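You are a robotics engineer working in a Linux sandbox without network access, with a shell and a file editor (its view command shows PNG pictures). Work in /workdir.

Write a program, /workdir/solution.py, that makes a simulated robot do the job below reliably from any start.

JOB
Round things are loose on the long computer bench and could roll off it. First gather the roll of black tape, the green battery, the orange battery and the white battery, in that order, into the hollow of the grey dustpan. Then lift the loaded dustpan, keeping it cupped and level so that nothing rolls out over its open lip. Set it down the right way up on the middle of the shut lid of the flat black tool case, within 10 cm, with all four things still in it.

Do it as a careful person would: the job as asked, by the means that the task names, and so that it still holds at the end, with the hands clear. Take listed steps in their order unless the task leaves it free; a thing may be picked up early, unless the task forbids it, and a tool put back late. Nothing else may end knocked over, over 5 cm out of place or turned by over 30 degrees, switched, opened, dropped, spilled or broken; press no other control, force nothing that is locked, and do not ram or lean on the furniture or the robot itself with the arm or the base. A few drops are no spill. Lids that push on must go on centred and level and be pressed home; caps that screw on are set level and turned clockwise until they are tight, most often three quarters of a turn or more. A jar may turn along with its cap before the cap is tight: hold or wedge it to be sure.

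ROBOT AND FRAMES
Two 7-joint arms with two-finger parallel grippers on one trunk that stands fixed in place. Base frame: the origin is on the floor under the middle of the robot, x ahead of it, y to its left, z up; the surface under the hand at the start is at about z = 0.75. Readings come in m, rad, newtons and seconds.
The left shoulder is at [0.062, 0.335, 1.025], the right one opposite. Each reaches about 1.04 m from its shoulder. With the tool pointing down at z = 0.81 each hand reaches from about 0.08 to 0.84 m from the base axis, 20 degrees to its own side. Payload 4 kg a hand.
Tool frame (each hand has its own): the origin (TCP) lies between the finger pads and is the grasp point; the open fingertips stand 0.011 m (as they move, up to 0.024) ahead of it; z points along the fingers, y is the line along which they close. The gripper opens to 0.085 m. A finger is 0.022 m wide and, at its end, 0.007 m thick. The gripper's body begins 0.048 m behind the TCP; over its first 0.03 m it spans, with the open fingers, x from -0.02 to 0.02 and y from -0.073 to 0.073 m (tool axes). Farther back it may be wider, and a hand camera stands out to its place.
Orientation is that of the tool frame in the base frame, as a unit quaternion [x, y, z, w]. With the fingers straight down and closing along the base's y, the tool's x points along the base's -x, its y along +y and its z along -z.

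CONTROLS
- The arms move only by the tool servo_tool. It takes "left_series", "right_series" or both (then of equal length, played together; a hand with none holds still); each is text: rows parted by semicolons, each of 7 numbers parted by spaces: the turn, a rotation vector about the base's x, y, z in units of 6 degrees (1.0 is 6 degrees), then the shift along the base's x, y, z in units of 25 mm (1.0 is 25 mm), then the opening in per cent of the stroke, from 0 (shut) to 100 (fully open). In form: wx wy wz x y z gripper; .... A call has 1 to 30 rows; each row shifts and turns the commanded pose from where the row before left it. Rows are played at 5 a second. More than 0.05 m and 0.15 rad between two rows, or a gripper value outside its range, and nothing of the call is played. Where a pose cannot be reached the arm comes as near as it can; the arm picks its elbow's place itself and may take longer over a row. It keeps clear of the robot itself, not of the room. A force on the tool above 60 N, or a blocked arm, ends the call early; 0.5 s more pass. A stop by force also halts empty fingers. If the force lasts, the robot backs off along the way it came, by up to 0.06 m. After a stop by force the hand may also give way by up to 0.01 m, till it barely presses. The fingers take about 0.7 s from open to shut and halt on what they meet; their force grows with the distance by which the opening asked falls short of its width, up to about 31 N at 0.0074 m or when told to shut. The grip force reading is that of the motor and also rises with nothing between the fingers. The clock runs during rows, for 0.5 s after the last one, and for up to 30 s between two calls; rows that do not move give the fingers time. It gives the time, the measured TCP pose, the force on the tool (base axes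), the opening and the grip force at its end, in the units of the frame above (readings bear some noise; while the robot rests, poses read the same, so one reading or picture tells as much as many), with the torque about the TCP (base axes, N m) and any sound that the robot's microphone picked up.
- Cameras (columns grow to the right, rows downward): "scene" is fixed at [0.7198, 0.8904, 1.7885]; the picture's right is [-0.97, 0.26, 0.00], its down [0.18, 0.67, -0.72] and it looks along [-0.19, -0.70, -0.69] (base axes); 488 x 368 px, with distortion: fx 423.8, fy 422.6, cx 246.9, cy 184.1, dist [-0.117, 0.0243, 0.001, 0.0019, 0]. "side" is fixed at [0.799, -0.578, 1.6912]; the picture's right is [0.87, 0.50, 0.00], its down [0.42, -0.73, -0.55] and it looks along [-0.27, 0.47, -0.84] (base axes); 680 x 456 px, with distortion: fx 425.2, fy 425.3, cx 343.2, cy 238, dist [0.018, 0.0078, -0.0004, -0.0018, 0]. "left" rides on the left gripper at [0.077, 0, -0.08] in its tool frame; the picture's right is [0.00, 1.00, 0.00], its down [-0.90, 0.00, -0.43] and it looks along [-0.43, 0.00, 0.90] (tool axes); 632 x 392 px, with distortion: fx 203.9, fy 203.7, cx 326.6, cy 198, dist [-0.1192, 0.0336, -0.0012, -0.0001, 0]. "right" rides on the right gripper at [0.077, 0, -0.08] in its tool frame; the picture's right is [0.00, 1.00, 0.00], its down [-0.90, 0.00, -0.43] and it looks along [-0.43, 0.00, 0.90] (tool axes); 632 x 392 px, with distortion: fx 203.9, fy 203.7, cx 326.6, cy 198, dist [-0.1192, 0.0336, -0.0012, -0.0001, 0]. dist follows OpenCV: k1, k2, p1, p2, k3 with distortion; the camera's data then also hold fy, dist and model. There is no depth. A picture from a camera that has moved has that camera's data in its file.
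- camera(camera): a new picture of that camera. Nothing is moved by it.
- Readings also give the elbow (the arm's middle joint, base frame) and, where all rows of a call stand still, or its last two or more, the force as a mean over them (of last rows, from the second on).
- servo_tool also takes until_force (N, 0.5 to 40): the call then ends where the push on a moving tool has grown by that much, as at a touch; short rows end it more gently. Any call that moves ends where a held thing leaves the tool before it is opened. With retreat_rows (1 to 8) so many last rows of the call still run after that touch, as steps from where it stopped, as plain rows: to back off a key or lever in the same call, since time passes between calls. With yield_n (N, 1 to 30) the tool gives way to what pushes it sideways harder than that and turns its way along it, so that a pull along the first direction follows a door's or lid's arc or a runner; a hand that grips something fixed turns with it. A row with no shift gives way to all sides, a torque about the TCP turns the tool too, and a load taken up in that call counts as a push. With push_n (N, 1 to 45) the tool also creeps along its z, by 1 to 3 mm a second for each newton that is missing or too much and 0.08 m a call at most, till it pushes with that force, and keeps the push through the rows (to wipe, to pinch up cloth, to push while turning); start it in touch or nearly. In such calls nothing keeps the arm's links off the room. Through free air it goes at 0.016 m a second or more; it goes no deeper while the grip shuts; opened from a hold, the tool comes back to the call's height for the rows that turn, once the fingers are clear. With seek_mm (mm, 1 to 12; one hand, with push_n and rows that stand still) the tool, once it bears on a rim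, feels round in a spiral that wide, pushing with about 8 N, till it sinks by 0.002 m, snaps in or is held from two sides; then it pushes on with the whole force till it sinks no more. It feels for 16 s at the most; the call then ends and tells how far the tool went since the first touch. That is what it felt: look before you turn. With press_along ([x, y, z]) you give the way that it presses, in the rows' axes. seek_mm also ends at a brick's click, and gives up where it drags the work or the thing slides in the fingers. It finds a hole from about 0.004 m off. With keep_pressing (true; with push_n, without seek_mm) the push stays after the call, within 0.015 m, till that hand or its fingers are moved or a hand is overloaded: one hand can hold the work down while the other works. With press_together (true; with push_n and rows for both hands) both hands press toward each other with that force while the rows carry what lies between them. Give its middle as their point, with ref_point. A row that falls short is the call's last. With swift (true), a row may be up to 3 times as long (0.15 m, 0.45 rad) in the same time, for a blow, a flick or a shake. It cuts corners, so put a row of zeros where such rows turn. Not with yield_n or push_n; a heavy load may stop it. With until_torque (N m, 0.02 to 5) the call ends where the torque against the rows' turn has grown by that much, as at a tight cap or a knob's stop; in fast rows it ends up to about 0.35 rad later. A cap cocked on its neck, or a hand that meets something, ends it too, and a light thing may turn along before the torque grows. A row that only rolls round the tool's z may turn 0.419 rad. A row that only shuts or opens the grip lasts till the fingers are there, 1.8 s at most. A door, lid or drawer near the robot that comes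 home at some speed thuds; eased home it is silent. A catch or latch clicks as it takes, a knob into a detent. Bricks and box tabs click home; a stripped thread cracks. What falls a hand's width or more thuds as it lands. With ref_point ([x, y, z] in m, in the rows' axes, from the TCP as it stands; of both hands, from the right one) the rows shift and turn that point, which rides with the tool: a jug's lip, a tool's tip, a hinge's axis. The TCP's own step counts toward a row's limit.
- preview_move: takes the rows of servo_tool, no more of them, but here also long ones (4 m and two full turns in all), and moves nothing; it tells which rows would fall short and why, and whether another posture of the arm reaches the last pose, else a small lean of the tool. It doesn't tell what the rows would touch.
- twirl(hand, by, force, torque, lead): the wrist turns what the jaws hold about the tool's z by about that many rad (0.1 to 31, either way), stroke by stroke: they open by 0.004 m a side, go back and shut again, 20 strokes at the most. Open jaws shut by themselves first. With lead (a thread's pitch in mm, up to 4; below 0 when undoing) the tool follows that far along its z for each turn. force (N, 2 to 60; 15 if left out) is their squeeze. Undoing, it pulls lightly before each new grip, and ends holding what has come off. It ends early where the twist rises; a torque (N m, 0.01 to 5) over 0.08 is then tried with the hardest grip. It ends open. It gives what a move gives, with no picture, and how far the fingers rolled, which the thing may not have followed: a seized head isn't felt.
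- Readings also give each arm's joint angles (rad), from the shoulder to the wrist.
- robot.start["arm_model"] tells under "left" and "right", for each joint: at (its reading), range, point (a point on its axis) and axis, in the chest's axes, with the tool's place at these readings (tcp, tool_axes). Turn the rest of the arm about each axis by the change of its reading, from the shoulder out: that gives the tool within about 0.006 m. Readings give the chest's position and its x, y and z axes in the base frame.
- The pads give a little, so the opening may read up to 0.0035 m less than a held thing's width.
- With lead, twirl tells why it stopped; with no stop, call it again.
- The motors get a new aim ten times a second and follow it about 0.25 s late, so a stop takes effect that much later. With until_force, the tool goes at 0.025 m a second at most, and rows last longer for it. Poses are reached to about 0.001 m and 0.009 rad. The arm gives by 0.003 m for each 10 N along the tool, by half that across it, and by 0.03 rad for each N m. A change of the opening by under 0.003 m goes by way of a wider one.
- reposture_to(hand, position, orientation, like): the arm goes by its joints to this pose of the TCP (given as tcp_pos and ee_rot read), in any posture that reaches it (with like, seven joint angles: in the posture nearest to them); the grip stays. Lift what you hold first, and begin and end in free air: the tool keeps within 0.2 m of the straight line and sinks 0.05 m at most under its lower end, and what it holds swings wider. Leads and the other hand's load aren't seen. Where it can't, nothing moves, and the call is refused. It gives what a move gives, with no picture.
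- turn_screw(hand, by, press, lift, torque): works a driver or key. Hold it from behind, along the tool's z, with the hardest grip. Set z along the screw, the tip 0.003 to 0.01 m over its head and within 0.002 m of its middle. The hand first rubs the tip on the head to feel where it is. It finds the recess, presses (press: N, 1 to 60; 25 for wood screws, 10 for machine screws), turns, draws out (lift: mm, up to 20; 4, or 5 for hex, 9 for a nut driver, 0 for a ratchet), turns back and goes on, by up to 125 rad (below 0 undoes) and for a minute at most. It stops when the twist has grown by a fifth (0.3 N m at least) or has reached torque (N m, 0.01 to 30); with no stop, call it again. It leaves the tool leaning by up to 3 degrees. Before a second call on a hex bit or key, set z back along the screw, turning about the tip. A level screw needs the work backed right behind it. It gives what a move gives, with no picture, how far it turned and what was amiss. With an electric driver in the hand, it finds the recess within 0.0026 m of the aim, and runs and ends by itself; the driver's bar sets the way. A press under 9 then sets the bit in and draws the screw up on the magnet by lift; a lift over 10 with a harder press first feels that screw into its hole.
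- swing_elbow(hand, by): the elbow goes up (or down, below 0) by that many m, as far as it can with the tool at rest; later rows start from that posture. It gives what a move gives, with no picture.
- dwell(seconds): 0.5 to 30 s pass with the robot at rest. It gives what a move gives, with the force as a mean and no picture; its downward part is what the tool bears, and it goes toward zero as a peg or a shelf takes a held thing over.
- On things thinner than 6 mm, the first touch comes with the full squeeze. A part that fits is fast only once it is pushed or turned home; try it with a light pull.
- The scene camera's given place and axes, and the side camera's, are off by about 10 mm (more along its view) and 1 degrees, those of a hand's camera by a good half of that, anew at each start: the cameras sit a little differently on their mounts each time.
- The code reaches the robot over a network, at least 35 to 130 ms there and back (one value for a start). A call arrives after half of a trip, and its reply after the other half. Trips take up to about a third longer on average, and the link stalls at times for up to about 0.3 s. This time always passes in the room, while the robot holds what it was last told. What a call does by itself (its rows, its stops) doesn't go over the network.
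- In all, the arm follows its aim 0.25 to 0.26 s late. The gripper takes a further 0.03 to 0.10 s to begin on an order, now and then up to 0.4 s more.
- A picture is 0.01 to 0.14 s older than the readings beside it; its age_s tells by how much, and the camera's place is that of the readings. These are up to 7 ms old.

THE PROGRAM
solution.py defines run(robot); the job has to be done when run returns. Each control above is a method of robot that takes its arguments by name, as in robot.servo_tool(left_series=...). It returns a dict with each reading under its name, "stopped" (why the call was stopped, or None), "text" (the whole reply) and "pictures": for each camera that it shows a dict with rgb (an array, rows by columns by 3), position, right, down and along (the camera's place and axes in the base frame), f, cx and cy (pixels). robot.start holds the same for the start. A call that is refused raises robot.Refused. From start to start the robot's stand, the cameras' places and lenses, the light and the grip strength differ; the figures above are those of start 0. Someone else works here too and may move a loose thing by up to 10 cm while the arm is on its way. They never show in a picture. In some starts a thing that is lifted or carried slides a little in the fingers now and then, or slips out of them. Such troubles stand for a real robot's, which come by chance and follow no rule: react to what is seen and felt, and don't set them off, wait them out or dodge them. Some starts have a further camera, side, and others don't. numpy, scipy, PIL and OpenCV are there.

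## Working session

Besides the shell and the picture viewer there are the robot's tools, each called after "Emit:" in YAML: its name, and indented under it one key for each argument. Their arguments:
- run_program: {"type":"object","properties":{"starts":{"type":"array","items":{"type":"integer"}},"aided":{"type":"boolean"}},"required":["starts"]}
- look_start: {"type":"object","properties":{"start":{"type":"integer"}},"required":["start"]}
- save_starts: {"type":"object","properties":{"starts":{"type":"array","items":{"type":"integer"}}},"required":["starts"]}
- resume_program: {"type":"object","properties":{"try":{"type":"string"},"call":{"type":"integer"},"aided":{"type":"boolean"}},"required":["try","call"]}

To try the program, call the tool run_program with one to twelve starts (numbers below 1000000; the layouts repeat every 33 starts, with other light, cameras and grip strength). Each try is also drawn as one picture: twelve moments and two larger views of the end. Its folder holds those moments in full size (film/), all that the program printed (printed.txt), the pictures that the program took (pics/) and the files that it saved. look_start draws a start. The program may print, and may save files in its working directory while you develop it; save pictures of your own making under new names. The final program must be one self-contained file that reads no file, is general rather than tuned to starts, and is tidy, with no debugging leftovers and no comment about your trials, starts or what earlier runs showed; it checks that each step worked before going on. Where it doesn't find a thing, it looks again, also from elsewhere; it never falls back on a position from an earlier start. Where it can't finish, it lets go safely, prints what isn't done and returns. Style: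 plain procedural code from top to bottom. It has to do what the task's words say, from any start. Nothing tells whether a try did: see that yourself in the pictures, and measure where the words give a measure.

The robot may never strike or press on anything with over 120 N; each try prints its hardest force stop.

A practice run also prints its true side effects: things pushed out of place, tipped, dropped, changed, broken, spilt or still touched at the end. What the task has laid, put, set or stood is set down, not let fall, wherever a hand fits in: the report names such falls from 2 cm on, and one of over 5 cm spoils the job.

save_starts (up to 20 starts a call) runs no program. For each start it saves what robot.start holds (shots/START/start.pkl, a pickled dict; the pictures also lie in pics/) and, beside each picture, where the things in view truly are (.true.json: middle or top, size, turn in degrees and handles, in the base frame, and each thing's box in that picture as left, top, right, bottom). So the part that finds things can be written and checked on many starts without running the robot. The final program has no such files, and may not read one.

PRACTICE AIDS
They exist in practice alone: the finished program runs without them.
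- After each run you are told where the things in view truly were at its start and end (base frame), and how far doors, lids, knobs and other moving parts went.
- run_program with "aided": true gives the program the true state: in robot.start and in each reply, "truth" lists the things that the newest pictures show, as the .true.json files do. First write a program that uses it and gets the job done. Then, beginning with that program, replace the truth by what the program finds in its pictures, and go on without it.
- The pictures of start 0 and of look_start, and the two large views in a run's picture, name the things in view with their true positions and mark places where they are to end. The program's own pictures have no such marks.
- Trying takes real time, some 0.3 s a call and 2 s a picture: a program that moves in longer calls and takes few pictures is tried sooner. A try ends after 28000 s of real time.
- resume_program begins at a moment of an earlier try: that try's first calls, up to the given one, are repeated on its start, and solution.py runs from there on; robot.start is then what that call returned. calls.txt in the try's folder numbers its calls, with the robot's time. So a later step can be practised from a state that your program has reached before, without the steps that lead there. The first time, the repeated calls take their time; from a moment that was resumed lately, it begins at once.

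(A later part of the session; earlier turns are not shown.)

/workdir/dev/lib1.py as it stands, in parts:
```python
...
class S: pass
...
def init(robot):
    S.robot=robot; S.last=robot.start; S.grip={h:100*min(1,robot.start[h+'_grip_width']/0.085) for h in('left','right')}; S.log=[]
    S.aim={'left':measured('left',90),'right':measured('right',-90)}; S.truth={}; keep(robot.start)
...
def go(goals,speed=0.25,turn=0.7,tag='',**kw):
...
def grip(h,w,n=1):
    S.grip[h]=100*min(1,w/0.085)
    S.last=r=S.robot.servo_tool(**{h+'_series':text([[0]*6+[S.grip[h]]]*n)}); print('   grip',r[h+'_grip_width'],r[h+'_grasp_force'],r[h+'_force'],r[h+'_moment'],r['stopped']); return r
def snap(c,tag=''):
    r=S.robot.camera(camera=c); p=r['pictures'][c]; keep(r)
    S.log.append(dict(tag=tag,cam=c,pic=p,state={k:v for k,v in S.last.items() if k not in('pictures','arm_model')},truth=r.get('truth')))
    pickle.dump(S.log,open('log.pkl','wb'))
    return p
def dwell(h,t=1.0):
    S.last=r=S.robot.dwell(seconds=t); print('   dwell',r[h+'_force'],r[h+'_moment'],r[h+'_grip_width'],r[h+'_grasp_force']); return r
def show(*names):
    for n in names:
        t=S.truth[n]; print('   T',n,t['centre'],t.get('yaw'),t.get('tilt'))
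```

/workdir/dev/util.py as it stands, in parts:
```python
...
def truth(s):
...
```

View /workdir/dev/a.png

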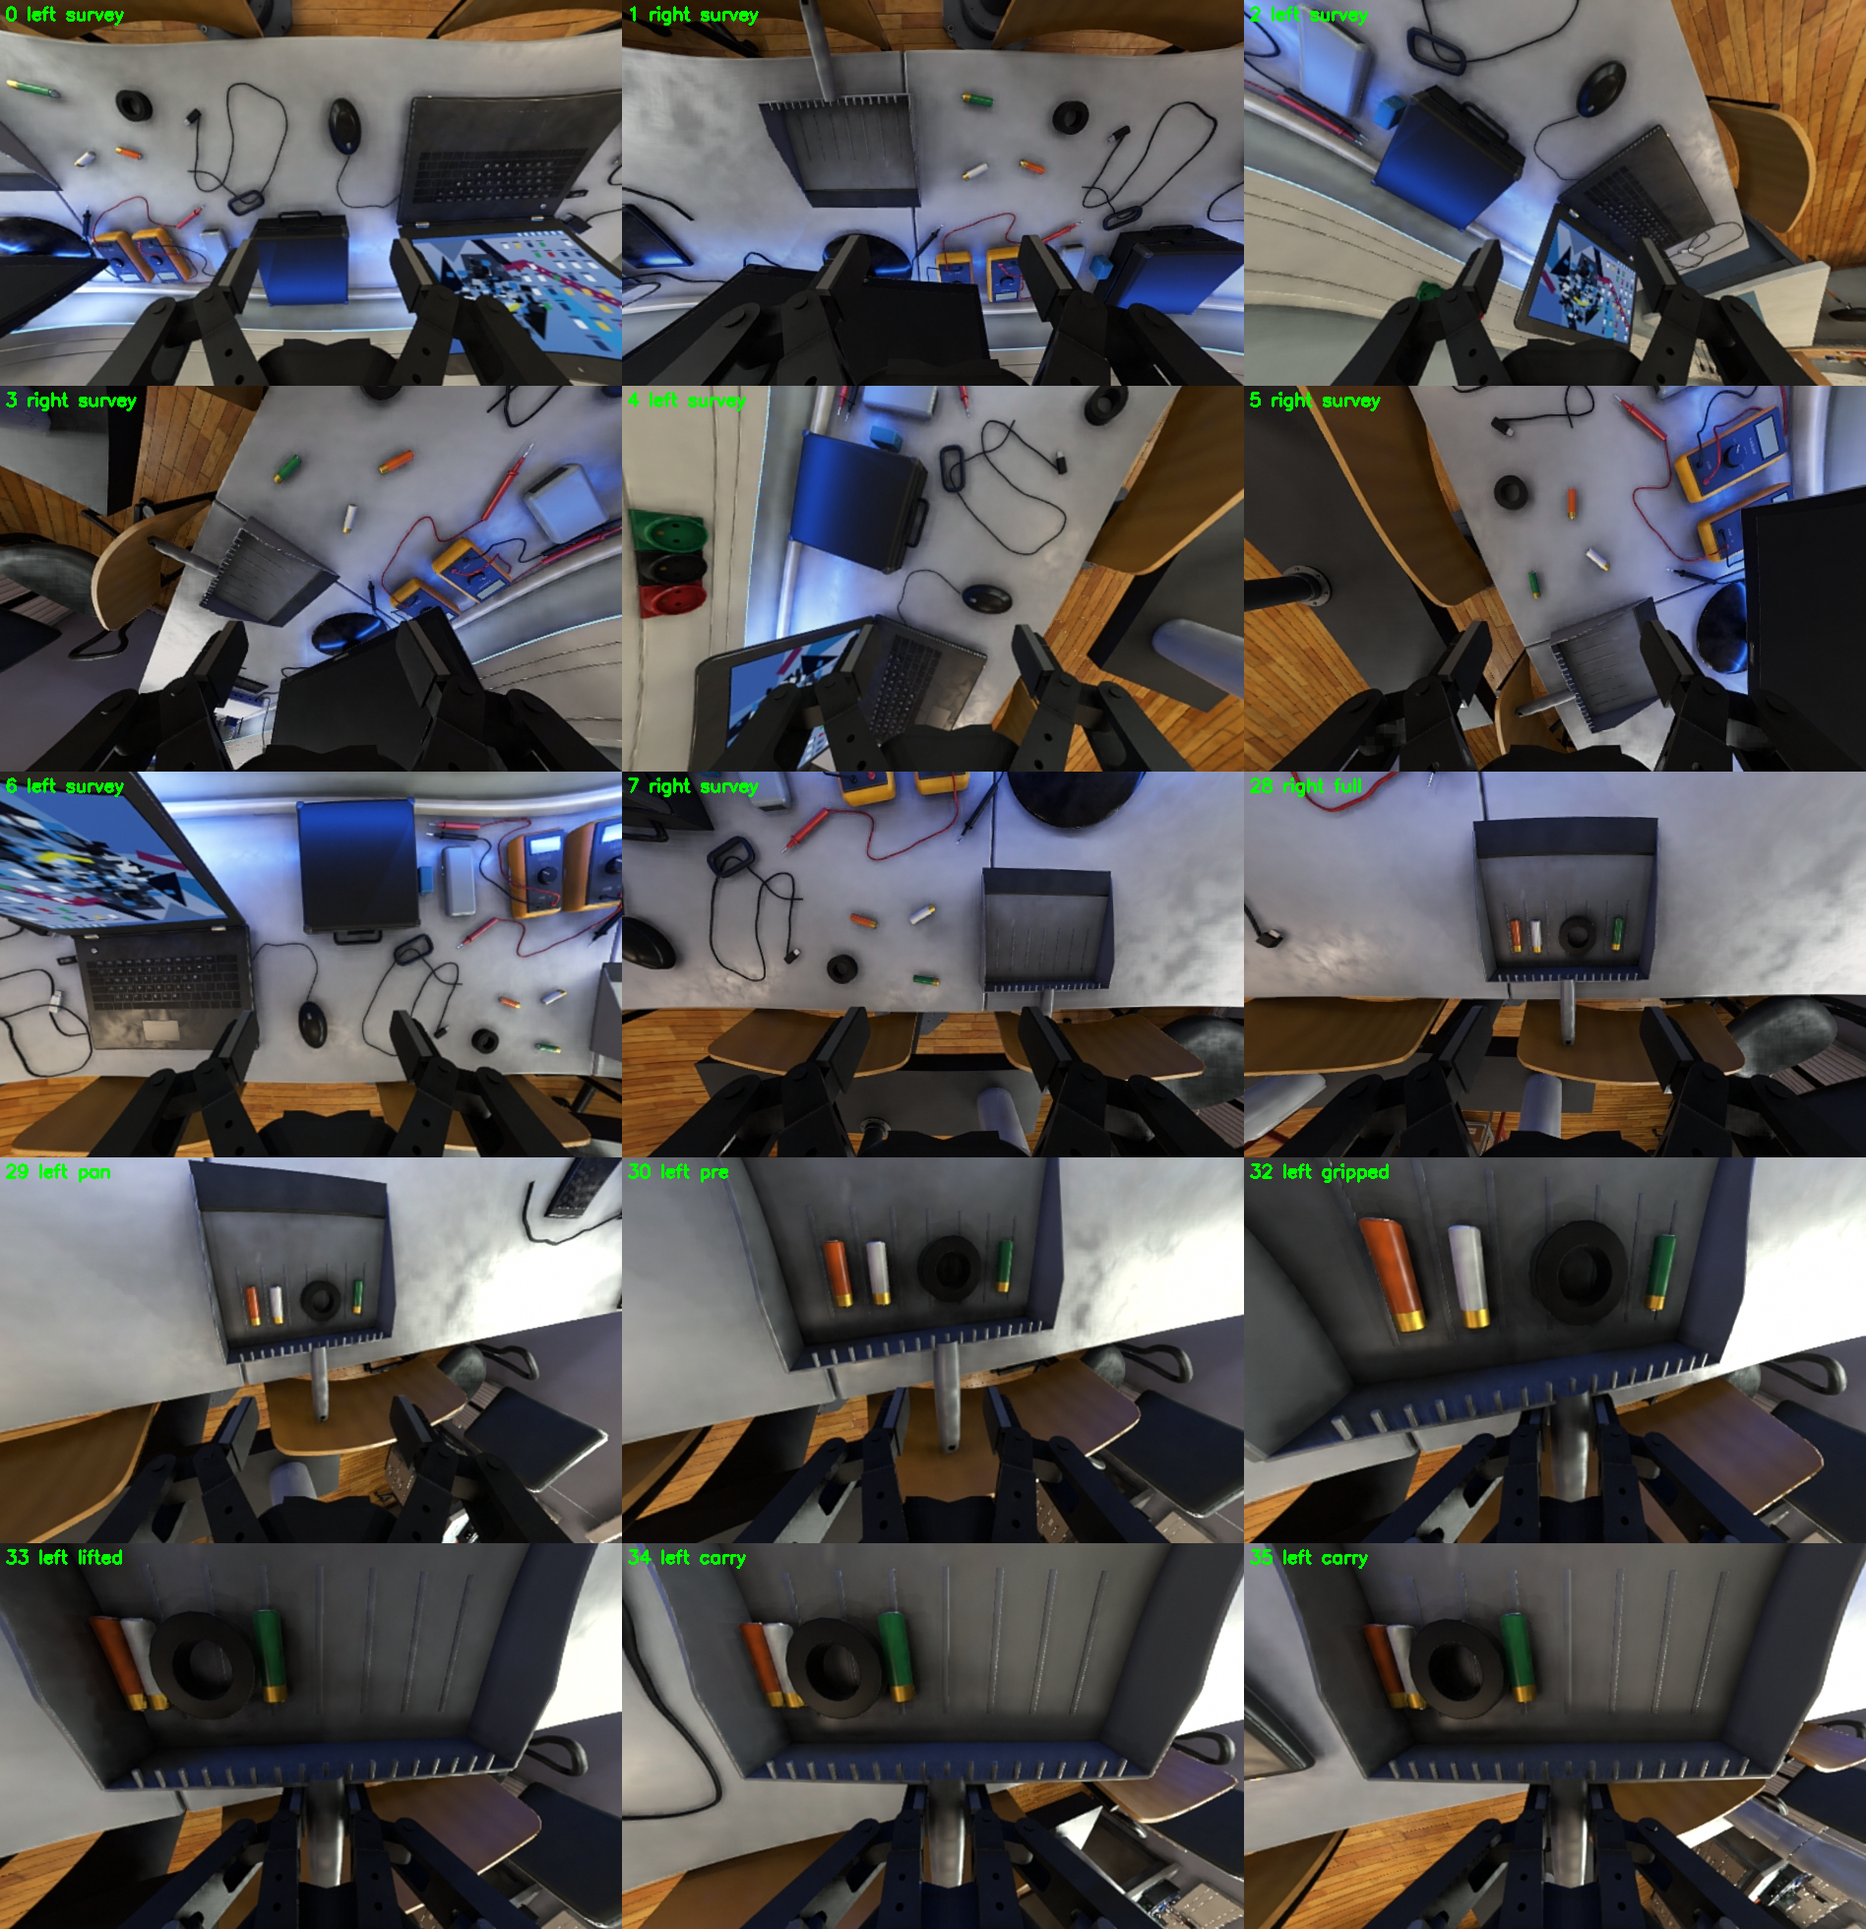

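```bash
cd /workdir; cat > dev/e3.py <<'E'
NAMES=['insulating tape','green cell','orange cell','white cell']
def pan_frame():
    t=S.truth['dustpan']; a=np.radians(t['yaw']); M=np.array([[np.cos(a),-np.sin(a)],[np.sin(a),np.cos(a)]])
    return np.array(t['centre'][:2]),M,t['yaw']
def take_pan(h,yaw0):
    for k in range(3):
        c,M,a=pan_frame(); g=np.r_[c+M@[-0.058,0],0.792]
        go({h:[g[0]+0.03,g[1]+(0.04 if h=='left' else 0),0.95,yaw0+a]},tag='to pan'); snap(h,'pan'); show('dustpan')
        c,M,a=pan_frame(); g=np.r_[c+M@[-0.058,0],0.792]
        S.grip[h]=60
        go({h:[g[0],g[1],0.85,yaw0+a]}); snap(h,'pre')
        if np.linalg.norm(pan_frame()[0]-c)<0.004: break
        print('PAN MOVED')
    go({h:[*g,yaw0+a]},until_force=5); grip(h,0); dwell(h); snap(h,'gripped'); show('dustpan')
    return g,yaw0+a
def run(robot):
    init(robot); R='right'; L='left'
    for l,r in [([0.52,0.36,1.06,0,0,0],[0.48,-0.22,1.04,0,0,0]),([0.55,0.38,1.06,60,0,-12],[0.47,-0.20,1.03,-60,0,-12]),([0.55,0.36,1.06,120,-10,-12],[0.47,-0.18,1.03,-120,12,-5]),([0.60,0.36,1.06,180,0,-20],[0.47,-0.2,1.04,-180,0,-8])]:
        go({L:l,R:r},tag='survey'); snap(L,'survey'); snap(R,'survey')
    go({L:[0.45,0.45,1.1,180]})
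    for n,dy in zip(NAMES,(-0.015,-0.075,0.075,0.045)):
        for attempt in range(4):
            c=np.array(S.truth[n]['centre'])
            yaw=-180 if n==NAMES[0] else (S.truth[n]['yaw']+90+40)%180-220
            w=0.085 if n==NAMES[0] else 0.045
            S.grip[R]=100*w/0.085
            go({R:[*c[:2],0.85,yaw]},tag='over '+n); snap(R,'over '+n); show(n)
            if np.linalg.norm(c-S.truth[n]['centre'])>0.005: print('MOVED'); continue
            z=0.773 if n==NAMES[0] else 0.776
            go({R:[*c[:2],z+0.025,yaw]})
            go({R:[*c[:2],z,yaw]},until_force=6); r=grip(R,0)
            if r['right_grip_width']<0.005: print('MISSED'); grip(R,w); go({R:[*c[:2],0.95,yaw]}); snap(R,'missed'); show(n); continue
            r=go({R:[*c[:2],0.845,yaw]},speed=0.1,tag='lift')
            pc,M,a=pan_frame(); p=pc+M@[0.015,dy]
            if not r['stopped']: r=go({R:[*p,0.845,-180+a]},speed=0.15,tag='carry'); snap(R,'above '+n); show(n,'dustpan')
            if r['stopped'] or r['right_grip_width']<0.005: print('LOST'); grip(R,0.085); go({R:S.aim[R]+[0,0,0.1,0,0,0]}); snap(R,'lost'); show(n); continue
            pc,M,a=pan_frame(); p=pc+M@[0.015,dy]
            go({R:[*p,z+0.02,-180+a]},speed=0.1)
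            go({R:[*p,z+0.001,-180+a]},until_force=3,speed=0.02,tag='set')
            grip(R,S.last['right_grip_width']+0.011)
            go({R:[*p,0.85,-180+a]},speed=0.1)
            break
    c,M,a=pan_frame()
    if np.linalg.norm(c+M@[-0.058,0]-[0.062,0.335])>0.715:
        g,yaw=take_pan(R,-180)
        for d in ([0,0,0.02],[0.05,0,0.025],[0.05,0.14,0.025],[0.01,0.14,0.02]):
            r=go({R:[*(g+d),yaw]},speed=0.08,tag='shift')
            if r['stopped']: break
        snap(R,'shifted'); show('dustpan',*NAMES)
        go({R:[*S.aim[R][:2],g[2]-0.004,yaw]},speed=0.02,until_force=5); dwell(R); grip(R,0.05)
        go({R:[*S.aim[R][:2],0.95,yaw]},speed=0.15); snap(R,'left pan'); show('dustpan',*NAMES)
    go({R:[0.42,-0.68,1.08,-180]},tag='park')
    g,yaw=take_pan(L,180)
    go({L:[*(g+[0,0,0.03]),yaw]},speed=0.05); dwell(L); snap(L,'lifted'); show('dustpan',*NAMES)
    go({L:[*(g+[0.06,0,0.04]),yaw]},speed=0.08)
    lid=np.array(S.truth['tool case lid']['centre']); e=np.array([lid[0]-0.005-0.11,lid[1]-0.005,g[2]+0.081])
    go({L:[g[0]+0.06,e[1]-0.3,g[2]+0.06,180]},speed=0.12); snap(L,'carry'); show('dustpan')
    r=go({L:[g[0]+0.03,e[1],e[2]+0.03,180]},speed=0.12); snap(L,'carry'); show('dustpan')
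    if not r['stopped'] and S.truth['dustpan']['tilt']<6:
        go({L:[e[0],e[1],e[2]+0.03,180]},speed=0.12); snap(L,'overlid'); show('dustpan',*NAMES); dwell(L)
        go({L:[e[0],e[1],e[2]-0.01,180]},speed=0.02,until_force=5); dwell(L); snap(L,'down'); show('dustpan')
    else: return
    grip(L,0.05)
    go({L:S.aim[L]+[0,0,0.12,0,0,0]},speed=0.1); grip(L,0.085); snap(L,'end'); show('dustpan',*NAMES)
E
cat dev/lib1.py dev/e3.py > solution.py
```

```text
(no output)
```

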